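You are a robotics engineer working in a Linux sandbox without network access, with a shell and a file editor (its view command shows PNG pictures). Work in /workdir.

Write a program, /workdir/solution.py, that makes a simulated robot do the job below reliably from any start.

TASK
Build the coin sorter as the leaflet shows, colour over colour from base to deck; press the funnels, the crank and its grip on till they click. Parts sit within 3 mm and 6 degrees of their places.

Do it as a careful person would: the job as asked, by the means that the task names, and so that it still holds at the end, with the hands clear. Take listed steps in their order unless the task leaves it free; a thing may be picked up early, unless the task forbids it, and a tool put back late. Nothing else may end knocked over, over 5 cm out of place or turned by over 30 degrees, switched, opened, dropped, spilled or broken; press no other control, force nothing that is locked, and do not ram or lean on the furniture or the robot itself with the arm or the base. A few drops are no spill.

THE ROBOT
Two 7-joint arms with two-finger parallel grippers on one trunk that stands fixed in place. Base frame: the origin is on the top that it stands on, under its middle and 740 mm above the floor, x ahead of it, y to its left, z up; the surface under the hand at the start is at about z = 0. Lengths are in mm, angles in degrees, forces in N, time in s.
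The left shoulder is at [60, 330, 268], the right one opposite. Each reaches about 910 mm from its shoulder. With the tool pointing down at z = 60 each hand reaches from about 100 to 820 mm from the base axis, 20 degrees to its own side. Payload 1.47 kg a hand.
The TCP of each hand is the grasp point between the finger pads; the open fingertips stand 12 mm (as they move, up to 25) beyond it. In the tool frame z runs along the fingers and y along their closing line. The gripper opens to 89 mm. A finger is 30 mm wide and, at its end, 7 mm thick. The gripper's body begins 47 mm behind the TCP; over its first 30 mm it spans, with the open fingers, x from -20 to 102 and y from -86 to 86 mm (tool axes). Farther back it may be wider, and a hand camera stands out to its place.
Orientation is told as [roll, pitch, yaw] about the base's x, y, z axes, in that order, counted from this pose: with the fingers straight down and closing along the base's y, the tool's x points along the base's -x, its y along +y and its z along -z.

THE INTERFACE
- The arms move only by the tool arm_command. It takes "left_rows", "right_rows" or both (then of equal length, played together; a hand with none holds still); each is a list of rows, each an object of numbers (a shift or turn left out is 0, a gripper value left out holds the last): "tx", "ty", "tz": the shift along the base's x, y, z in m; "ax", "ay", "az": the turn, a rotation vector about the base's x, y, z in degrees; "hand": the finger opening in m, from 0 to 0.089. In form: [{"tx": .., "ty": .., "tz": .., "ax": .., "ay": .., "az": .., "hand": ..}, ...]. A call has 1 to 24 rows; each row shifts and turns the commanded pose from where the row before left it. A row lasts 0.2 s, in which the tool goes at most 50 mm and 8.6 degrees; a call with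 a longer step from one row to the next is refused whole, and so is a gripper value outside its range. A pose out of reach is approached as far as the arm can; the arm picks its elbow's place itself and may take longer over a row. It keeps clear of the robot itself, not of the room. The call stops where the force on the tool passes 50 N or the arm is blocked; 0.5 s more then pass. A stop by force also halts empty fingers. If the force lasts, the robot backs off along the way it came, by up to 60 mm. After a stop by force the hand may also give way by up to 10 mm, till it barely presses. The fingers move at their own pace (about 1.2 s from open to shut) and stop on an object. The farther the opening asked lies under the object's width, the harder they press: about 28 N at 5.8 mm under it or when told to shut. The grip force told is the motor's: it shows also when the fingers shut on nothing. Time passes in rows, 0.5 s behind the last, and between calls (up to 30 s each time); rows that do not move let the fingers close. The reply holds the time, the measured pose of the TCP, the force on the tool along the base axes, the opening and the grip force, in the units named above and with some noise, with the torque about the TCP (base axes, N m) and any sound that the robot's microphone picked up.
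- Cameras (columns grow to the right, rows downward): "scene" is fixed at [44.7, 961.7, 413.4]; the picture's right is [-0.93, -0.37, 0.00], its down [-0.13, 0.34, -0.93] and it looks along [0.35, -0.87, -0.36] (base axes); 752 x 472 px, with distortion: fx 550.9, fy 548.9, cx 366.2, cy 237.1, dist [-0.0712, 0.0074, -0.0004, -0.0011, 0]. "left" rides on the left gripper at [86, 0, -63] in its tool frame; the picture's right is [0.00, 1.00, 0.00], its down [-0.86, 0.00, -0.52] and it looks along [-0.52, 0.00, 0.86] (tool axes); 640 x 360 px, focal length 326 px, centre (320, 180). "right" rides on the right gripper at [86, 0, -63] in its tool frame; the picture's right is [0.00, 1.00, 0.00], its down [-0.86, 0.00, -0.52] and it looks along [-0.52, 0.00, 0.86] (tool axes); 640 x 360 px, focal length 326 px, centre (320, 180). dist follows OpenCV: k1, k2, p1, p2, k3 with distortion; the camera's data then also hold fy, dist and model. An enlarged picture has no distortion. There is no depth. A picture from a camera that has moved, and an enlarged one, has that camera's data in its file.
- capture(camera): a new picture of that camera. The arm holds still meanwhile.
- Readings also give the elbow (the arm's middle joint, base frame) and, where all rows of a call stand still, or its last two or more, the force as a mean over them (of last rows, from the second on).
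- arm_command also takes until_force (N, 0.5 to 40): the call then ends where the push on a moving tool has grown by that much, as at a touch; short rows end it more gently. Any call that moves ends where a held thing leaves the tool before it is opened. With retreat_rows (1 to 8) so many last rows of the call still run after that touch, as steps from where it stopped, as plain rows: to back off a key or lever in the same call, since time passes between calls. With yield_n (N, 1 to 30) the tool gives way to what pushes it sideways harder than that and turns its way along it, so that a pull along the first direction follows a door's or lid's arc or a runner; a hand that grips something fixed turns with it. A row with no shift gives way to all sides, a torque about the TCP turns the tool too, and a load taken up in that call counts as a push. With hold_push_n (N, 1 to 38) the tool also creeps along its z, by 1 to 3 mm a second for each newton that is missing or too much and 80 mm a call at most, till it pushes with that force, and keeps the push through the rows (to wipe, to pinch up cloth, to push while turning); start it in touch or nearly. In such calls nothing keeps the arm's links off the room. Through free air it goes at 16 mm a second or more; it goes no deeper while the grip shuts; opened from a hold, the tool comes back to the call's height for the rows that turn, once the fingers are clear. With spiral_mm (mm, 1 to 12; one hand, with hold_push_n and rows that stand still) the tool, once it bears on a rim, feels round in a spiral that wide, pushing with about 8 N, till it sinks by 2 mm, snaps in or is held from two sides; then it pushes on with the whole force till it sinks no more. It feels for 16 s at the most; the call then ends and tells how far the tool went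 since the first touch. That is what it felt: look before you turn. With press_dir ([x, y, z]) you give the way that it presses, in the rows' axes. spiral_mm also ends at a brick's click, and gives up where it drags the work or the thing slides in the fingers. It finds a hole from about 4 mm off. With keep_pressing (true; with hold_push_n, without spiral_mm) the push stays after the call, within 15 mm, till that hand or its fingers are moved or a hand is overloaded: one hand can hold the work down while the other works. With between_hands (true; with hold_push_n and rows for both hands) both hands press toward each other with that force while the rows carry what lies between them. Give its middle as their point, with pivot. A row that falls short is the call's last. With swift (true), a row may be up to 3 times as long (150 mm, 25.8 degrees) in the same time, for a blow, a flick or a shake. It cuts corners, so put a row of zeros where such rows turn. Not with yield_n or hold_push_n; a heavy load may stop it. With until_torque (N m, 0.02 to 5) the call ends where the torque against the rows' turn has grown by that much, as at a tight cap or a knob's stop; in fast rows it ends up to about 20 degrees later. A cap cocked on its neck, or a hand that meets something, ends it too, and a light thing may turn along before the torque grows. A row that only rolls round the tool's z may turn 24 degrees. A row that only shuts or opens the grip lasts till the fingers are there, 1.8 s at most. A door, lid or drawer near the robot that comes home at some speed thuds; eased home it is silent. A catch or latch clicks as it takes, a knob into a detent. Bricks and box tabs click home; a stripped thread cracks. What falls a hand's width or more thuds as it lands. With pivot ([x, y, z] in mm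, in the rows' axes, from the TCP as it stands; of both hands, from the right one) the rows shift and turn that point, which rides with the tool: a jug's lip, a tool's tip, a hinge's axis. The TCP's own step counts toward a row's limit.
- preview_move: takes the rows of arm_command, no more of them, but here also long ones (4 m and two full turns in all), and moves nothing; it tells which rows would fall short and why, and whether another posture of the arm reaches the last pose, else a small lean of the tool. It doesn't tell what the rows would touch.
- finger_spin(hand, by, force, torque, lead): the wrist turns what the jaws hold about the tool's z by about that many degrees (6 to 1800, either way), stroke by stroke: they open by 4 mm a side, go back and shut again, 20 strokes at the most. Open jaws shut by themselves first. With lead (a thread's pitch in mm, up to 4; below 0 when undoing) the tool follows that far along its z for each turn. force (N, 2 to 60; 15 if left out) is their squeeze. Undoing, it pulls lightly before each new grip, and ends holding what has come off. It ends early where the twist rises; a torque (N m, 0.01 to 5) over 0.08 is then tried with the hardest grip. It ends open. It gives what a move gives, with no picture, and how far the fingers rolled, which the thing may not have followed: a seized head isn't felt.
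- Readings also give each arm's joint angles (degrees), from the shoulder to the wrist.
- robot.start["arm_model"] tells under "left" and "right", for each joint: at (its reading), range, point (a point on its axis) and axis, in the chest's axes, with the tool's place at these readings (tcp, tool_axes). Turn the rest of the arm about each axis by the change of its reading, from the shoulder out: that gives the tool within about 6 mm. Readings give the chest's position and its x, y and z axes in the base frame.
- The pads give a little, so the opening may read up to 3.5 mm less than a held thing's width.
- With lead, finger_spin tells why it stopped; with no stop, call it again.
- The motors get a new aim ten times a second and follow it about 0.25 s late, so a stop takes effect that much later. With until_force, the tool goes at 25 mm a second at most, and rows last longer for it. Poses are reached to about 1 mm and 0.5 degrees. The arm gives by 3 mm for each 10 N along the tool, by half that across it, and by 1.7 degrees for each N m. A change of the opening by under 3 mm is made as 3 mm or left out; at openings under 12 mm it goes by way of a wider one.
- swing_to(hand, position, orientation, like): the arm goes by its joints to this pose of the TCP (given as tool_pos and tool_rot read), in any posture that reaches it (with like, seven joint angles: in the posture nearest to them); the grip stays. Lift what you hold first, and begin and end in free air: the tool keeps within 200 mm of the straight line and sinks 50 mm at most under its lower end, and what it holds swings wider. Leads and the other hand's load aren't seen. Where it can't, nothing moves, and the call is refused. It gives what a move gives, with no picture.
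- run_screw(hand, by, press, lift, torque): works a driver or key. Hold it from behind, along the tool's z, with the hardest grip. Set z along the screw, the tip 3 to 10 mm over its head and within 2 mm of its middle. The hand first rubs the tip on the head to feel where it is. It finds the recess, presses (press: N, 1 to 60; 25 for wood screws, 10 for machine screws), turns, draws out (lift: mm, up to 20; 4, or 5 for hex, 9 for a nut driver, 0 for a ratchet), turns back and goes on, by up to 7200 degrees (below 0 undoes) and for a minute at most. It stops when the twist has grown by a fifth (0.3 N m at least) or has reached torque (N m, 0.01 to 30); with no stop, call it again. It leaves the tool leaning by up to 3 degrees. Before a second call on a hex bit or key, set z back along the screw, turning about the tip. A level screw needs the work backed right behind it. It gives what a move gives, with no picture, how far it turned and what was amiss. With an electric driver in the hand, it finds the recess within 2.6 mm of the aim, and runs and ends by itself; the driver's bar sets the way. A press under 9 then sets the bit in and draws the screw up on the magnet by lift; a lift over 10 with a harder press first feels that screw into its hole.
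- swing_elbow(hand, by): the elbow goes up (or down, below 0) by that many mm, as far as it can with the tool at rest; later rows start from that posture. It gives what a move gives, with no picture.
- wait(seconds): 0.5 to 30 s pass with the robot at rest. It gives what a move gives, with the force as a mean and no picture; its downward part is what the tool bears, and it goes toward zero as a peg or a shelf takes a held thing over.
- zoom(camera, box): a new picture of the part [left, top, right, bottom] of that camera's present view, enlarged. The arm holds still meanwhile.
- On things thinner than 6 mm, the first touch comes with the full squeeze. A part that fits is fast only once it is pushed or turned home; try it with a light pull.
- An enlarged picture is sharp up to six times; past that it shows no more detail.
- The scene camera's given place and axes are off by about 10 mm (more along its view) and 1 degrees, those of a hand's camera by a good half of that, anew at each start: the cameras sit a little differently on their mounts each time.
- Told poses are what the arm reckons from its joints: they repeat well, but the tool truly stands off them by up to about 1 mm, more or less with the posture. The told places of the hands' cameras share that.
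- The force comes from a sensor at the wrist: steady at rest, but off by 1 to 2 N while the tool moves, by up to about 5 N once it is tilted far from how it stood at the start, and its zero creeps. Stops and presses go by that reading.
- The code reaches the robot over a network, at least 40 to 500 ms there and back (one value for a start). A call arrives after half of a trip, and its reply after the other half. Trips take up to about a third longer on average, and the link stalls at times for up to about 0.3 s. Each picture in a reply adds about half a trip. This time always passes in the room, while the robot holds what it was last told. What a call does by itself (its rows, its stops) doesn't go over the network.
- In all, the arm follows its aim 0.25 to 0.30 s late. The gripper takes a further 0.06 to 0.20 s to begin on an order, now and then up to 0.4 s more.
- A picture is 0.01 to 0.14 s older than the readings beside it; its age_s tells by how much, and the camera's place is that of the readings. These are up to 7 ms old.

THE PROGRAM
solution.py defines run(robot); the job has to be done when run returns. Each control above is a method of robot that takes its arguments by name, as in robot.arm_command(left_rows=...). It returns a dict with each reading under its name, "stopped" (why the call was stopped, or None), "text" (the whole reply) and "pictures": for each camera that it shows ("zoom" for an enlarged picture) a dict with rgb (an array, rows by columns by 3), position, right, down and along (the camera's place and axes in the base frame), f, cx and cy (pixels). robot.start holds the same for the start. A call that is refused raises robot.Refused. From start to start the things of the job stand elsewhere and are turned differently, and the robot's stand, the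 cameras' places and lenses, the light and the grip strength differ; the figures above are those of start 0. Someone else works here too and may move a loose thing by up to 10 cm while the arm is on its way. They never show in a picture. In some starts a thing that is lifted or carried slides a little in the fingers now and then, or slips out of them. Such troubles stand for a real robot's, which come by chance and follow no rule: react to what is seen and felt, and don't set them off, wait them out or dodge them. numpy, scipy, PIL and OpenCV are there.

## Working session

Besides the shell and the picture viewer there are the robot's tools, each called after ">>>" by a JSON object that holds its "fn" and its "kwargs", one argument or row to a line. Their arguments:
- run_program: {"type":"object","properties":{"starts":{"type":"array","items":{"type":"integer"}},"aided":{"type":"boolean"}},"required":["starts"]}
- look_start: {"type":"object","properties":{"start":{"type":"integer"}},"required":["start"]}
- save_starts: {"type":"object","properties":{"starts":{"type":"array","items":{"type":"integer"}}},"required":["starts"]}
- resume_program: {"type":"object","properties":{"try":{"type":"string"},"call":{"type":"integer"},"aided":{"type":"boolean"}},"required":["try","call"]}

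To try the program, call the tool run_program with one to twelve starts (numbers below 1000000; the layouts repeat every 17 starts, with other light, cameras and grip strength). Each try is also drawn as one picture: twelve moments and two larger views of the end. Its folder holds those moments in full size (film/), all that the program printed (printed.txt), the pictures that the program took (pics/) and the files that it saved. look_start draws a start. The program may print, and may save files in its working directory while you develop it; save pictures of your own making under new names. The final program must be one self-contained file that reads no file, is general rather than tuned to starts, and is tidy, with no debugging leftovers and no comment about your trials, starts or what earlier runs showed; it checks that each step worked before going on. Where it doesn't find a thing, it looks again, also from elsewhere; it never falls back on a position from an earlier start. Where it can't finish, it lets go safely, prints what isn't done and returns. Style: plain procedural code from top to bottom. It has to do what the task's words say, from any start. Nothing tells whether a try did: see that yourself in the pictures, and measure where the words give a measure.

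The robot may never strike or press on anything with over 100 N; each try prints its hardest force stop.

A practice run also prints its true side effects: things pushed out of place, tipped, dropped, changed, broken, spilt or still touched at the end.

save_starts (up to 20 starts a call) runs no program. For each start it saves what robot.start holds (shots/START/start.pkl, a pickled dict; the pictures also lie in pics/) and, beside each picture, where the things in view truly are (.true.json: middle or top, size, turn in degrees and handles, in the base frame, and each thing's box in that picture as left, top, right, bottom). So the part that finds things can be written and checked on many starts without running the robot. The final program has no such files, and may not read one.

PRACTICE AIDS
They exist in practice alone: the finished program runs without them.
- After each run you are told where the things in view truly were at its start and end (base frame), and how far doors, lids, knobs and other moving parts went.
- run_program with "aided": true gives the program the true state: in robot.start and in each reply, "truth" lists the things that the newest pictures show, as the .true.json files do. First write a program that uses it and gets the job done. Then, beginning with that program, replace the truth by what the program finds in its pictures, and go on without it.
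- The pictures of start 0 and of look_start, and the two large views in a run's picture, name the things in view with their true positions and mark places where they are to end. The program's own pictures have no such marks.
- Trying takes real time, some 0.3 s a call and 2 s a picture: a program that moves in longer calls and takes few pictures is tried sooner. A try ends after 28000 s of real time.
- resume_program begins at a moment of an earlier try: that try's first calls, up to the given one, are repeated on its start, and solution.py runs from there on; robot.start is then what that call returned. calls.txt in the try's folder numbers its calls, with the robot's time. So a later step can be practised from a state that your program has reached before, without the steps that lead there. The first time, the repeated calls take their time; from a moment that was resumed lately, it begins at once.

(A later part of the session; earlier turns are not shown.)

View /tmp/v.png

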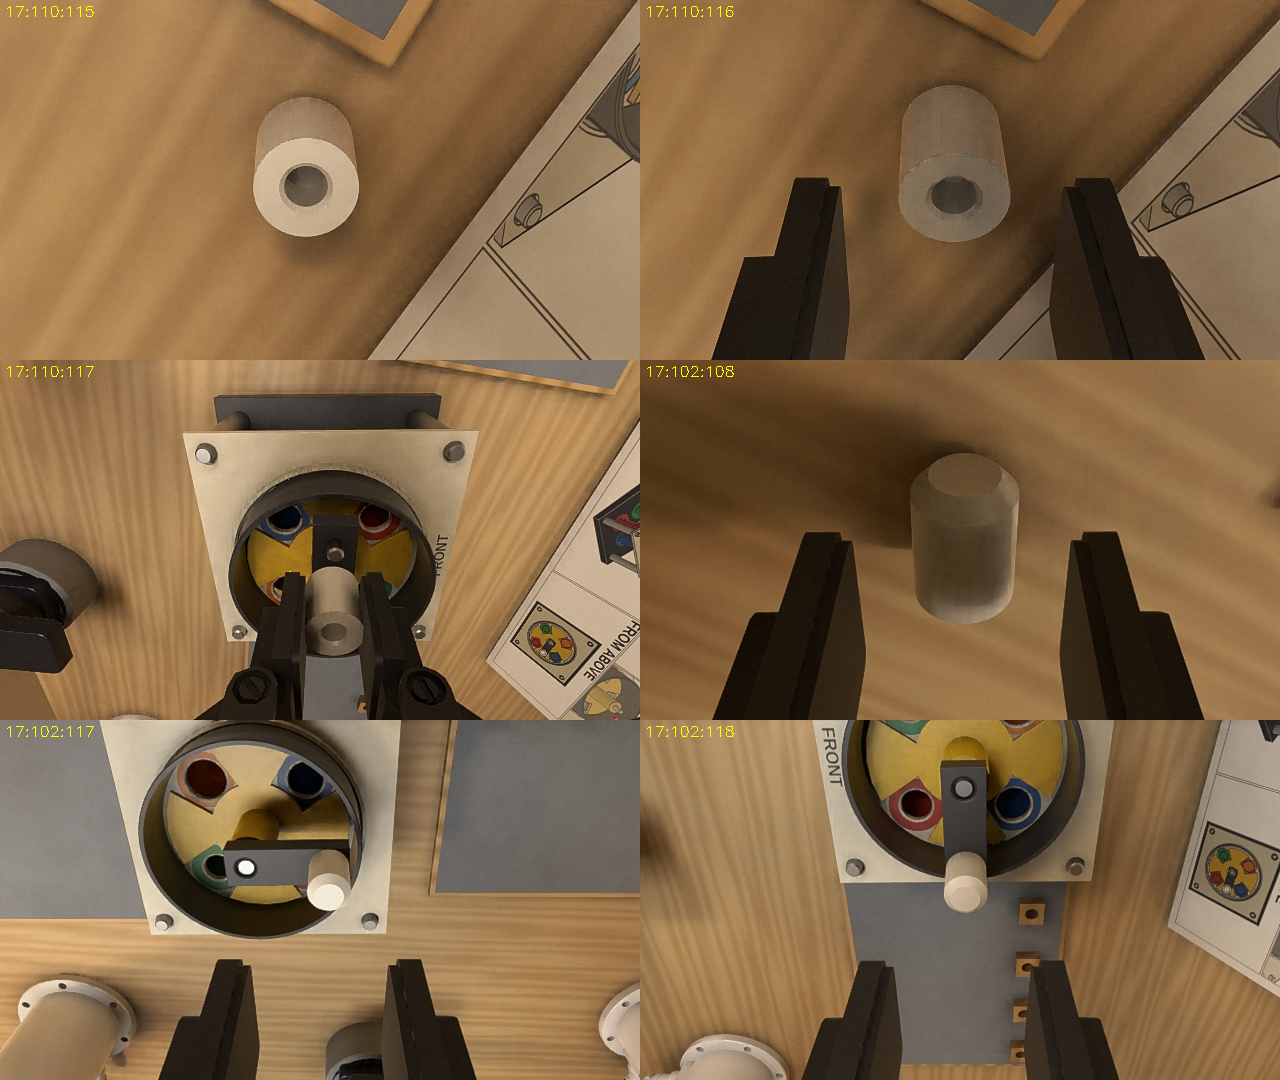

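```bash
cd /workdir/runs; f(){ grep -v " bear \|> withdraw\|spare_places" | cut -c1-175; }; echo 113; grep -B12 -A10 -m1 "pillar does not go in" 017_start113/log.txt | f; echo 107;  grep -B14 -A3 -m1 "pillar does not go in" 017_start107/log.txt | f; echo 111;  grep -B10 -A3 -m1 "pillar does not go in" 017_start111/log.txt | f
```

```text
113
 998.8 #609   push_home <[289.7 204.5 104.5] z[   0    7 -100] a97.4> = False <[289.2 205.4 107.3] z[   0    7 -100] a97.4> 
1002.0 #612   measure_load shot91 d [-0.6 -0.   0.2] [ 0. -1.  0.] share 0.91 fits 1 w 17.6
1002.0 #612   measure_anchor base = True 0.78 <[371.6 143.5  -0.5] z[  0   0 100] a-82.8> 
1007.6 #615       | arm_command stopped in row 10 (right hand): touch 
1022.7 #629   push_home <[289.4 201.4 104.6] z[   0    8 -100] a97.4> = False <[289.8 204.1 106.7] z[  -1    9 -100] a97.4> 
1022.7 #629  do_step pillar !! the pillar does not go in
1026.0 #631  > put_back right
1028.2 #632   carry right = <[407.  -36.5   8.3] z[  0   0 100] a-107.3> [ 24.  -7.  15. 125.   5.  57. -37.] 
1029.4 #634   measure_load shot92 d [-1.6  0.1  1.6] [-0.3  0.4 -0.1] share 0.89 fits 1 w 17.6
1038.3 #636      | arm_command stopped in row 15 (right hand): touch 
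1044.3 #641   follow pillar shot93 = True q0.79 <[407.  -36.6   7.5] z[  0   0 100] a-107.1> 
1044.3 #641  > do_step pillar
1044.3 #641   plan_transfer pillar = plan right c46 tool <[ 407.  -102.2  107.8] z[   0    0 -100] a55.1> q[ -3. -10.  35. 132.   7.  56. -27.]  [2s]
1051.0 #645   follow pillar shot94 = True q0.87 <[ 407.6 -102.2    8. ] z[  0   0 100] a-124.9> 
107
1498.2 #901   push_home <[321.9 -56.3 110.4] z[ 24   8 -97] a-164.7> = False <[322.9 -55.1 131.1] z[ 24   7 -97] a-164.6> 
1500.7 #904   measure_load shot159 d [ 0.3  0.  -0.2] [-0.1  0.8  0.1] share 0.69 fits 1 w 17.5
1500.7 #904   measure_anchor base = True 0.68 <[381.7  35.6  -0.4] z[  0   0 100] a105.7> 
1504.7 #907       | arm_command stopped in row 4 (right hand): touch 
1519.5 #921   push_home <[321.9 -59.4 110.4] z[ 26   8 -96] a-164.6> = False <[322.4 -58.2 130.6] z[ 25   7 -97] a-164.6> 
1519.5 #921  do_step pillar !! the pillar does not go in
1522.5 #923  > put_back right
111
1033.9 #661   measure_load shot95 d [-0.4 -0.  -0.1] [ 0.1 -0.9  0. ] share 0.82 fits 1 w 18.0
1033.9 #661   measure_anchor base = True 0.86 <[282.3 139.9  -0.2] z[  0   0 100] a-9.3> 
1038.1 #664       | arm_command stopped in row 6 (right hand): touch 
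1052.6 #678   push_home <[224.  218.2 104.1] z[  -2    6 -100] a110.7> = False <[223.  219.8 119.4] z[  -2    6 -100] a110.7> 
1052.6 #678  do_step pillar !! the pillar does not go in
1055.6 #680  > put_back right
```

```bash
cd /workdir/runs; f(){ grep -v " bear \|> withdraw\|spare_places" | cut -c1-175; }; echo 107; sed -n '/do_step green tube/,/do_step green funnel/p' 017_start107/log.txt | f | grep -v "measure_\|push_home\|touch $" | head -70
```

```text
107
 198.3 #99   > do_step green tube
 198.3 #99    plan_transfer green tube = None  
 198.3 #99   do_step green tube !! the green tube cannot be reached
 208.1 #102  > do_step red tube
 208.1 #102   plan_transfer red tube = plan right c59 tool <[ 458.5 -214.2   62.9] z[   0    0 -100] a7.5> q[ 20.  -5.  -3. 135.  -0.  51.   9.]  [3s]
 220.8 #107   follow red tube shot31 = True q0.85 <[ 461.1 -214.6    0. ] z[  0   0 100] a-172.5> 
 225.6 #110   follow red tube shot32 = True q0.86 <[ 461.4 -214.9    0. ] z[  0   0 100] a-172.5> 
 237.4 #117   carry right = <[401.8  72.4   9. ] z[  0   0 100] a-134.4> [ 39.  13.  12. 106.  -3.  61.   6.] 
 239.9 #118      | arm_command stopped in row 3 (right hand): the held thing left the tool 
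 239.9 #118  do_step red tube !! the right hand was stopped on its way
 244.8 #122  > locate red tube
 252.9 #128   check_loose_parts  = None ['red tube'] 
 252.9 #128   find red tube 33-34 (0.33,<[444.   48.   34.9] z[-87  49   0] a-119.2>) [1s]
 292.1 #155   check_loose_parts  = None ['red tube'] 
 292.1 #155   find red tube 35-42 (0.77,<[402.6  73.8  19.4] z[  0   0 100] a-10.5>) [2s]
 308.8 #161   inspect red tube = False shot44 q0.17 <[402.6  73.8  19.4] z[  0   0 100] a-10.5> [2s]
 308.8 #161   find red tube 35-42 (0.32,<[444.9 100.7  33.4] z[-84 -54   0] a-57.2>) [4s]
 359.4 #187   check_loose_parts  = None ['red tube'] [2s]
 359.4 #187   find red tube 45-52 (0.33,<[423.2 118.6  33.1] z[-43 -91   0] a-25.2>) [4s]
 359.4 #187  locate red tube = False  [29s]
 359.4 #187  > do_step blue tube
 359.4 #187   plan_transfer blue tube = plan right c54 tool <[ 348.9 -263.6   71.9] z[   0    0 -100] a156.1> q[  -0.  -31.   13.  156.    8.   54. -150.]  
 375.3 #192   follow blue tube shot53 = True q0.89 <[ 350.4 -263.7    7.6] z[  0   0 100] a-23.9> 
 379.9 #195   follow blue tube shot54 = True q0.86 <[ 349.9 -263.6    7.8] z[  0   0 100] a-23.9> 
 389.4 #201      | arm_command stopped in row 5 (right hand): the held thing left the tool 
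 389.4 #201  do_step blue tube !! the right hand was stopped on its way
 394.6 #205  > locate blue tube
 405.7 #211   check_loose_parts  = None ['red tube', 'blue tube'] 
 405.7 #211   find blue tube 55-56 (0.74,<[ 351.8 -263.9    9.4] z[  0   0 100] a1.6>) [1s]
 416.5 #217   inspect blue tube = True shot58 q0.82 <[ 351.7 -264.8    7.1] z[  0   0 100] a5.5> [2s]
 416.5 #217  locate blue tube = True  [5s]
 416.5 #217  > do_step orange tube
 416.5 #217   plan_transfer orange tube = plan right c47 tool <[ 336.2 -202.3   72.6] z[   0    0 -100] a57.8> q[  1. -31.  24. 155.  15.  54. -45.]  [2s]
 423.3 #221   follow orange tube shot59 = True q0.94 <[ 338.4 -202.4    8.7] z[  0   0 100] a-122.2> 
 427.8 #224   follow orange tube shot60 = True q0.89 <[ 338.2 -202.6    7.9] z[  0   0 100] a-122.2> 
 440.7 #231   carry right = <[360.2  -1.5   9. ] z[  0   0 100] a-119.4> [  6.  -4.  41. 125.   2.  58. -15.] 
 462.0 #246   sits_right orange tube (shot62) = True q0.93 off [-0.1 -0.6  0.3] (0.68,0.01) 
 462.0 #246  > do_step green tube
 462.0 #246   plan_transfer green tube = None  
 462.0 #246   > set_aside green tube
 462.0 #246    plan_transfer green tube = plan left c152 tool <[ 506.3 -103.7   27.4] z[   0    0 -100] a1.8> q[46. 33. -3. 83.  2. 64. 45.]  
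 474.8 #251    follow green tube shot63 = True q0.82 <[ 462.9 -105.6   12.5] z[100   5   0] a2.2> 
 481.1 #254    follow green tube shot64 = True q0.90 <[ 463.3 -105.6   12.7] z[100   5   0] a2.6> 
 495.1 #262    carry left = <[367.7 564.   12.4] z[-87  50   0] a-75.0> [-37. -14.  -6. 143.  -2.  51. 108.] 
 512.1 #271    follow green tube shot66 = True q0.93 <[368.8 564.5  13.3] z[-87  50  -1] a135.4> 
 512.1 #271   set_aside green tube = True  
 512.1 #271   plan_transfer green tube = plan left c104 tool <[319.9 592.8  30.8] z[ 62 -36 -70] a-29.9> q[-100.    2.   15.  137.   43.   71. -141.]  
 521.9 #275   follow green tube shot67 = True q0.93 <[369.7 565.4  13.3] z[-86  50  -1] a-45.0> 
 528.8 #278   follow green tube shot68 = True q0.93 <[369.7 565.1  14.4] z[-86  50  -3] a-36.6> 
 544.0 #285   carry left = <[419.4  14.5   8.5] z[  0   0 100] a-119.4> [  2.   9.  19. 120.  46.  67.  57.] 
 573.7 #308   sits_right green tube (shot70) = False q0.82 off [-5.3  5.2 -2.8] (7.91,0.01) 
 582.3 #314   sits_right green tube (shot71,shot72) = True q0.84 off [ 0.  -0.2 -0. ] (0.17,0.01) 
 582.3 #314  > do_step red tube
 582.3 #314   > locate red tube
 621.9 #342    check_loose_parts  = None ['red tube'] 
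 621.9 #342    find red tube 73-80 (0.62,<[401.2  72.5  20.4] z[  0   0 100] a-1.2>) [3s]
 635.1 #348    inspect red tube = False shot82 q0.00 <[401.2  72.5  20.4] z[  0   0 100] a-1.2> [2s]
 635.1 #348    find red tube 73-80 (0.32,<[445.2 100.9  33.8] z[-84 -54   0] a-57.1>) [4s]
 682.2 #374    check_loose_parts  = None ['red tube'] 
 682.2 #374    find red tube 83-90 (0.33,<[423.9 118.5  32.4] z[-43 -90   0] a-25.6>) [4s]
 682.2 #374   locate red tube = False  [26s]
 682.2 #374  do_step red tube !! the red tube is not to be found
 692.2 #377  > locate red tube
 700.8 #383   check_loose_parts  = None ['red tube'] 
 700.8 #383   find red tube 91-92 (0.39,<[385.6  72.9  37.4] z[100  -3   0] a88.5>) [1s]
 712.1 #389   inspect red tube = True shot94 q0.46 <[405.6  71.5  87.5] z[   0    0 -100] a4.2> [2s]
 712.1 #389  locate red tube = True  [5s]
 712.1 #389  > do_step blue tube
 712.1 #389   plan_transfer blue tube = plan right c56 tool <[ 351.7 -264.8   69.9] z[   0    0 -100] a155.5> q[   4.  -30.    8.  156.    5.   54. -147.]  
 723.4 #394   follow blue tube shot95 = True q0.86 <[ 351.8 -263.8    7. ] z[  0   0 100] a-24.5> 
```

```bash
cd /workdir; ls dev dev/src runs | head -120; wc -l dev/src/*
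```

```text
dev:
build.sh
cal0.pkl
carve.py
collect.py
dv.py
ed.py
harness.py
kin.py
kin2.py
lib0.py
lib1.py
lib2.py
m1.py
m2.py
m3.py
meas.py
mont.py
mv.py
ortho.py
ovl.py
plot.py
rs.py
src
t1.py
t10.py
t11.py
t12.py
t13.py
t14.py
t2.py
t3.py
t4.py
t5.py
t6.py
t7.py
t8.py
t9.py

dev/src:
a_shapes.py
b_arm.py
c_look.py
d_fit.py
e_find.py
f_survey.py
g_plan.py
h_handle.py
i_main.py

runs:
002_start0
003_start0
004_start1
005_start1
006_start0
007_start0
008_start0
009_start0
010_start17
010_start20
011_start35
011_start36
011_start37
011_start38
011_start39
011_start40
011_start41
011_start43
011_start44
011_start47
011_start49
011_start50
012_start0
013_start0
014_start0
015_start0
015_start3
015_start4
015_start6
016_start0
016_start1
016_start2
016_start4
016_start5
016_start6
017_start102
017_start103
017_start106
017_start107
017_start108
017_start109
017_start110
017_start111
017_start112
017_start113
  300 dev/src/a_shapes.py
  358 dev/src/b_arm.py
   96 dev/src/c_look.py
  164 dev/src/d_fit.py
  234 dev/src/e_find.py
  156 dev/src/f_survey.py
  143 dev/src/g_plan.py
  270 dev/src/h_handle.py
  207 dev/src/i_main.py
 1928 total
```

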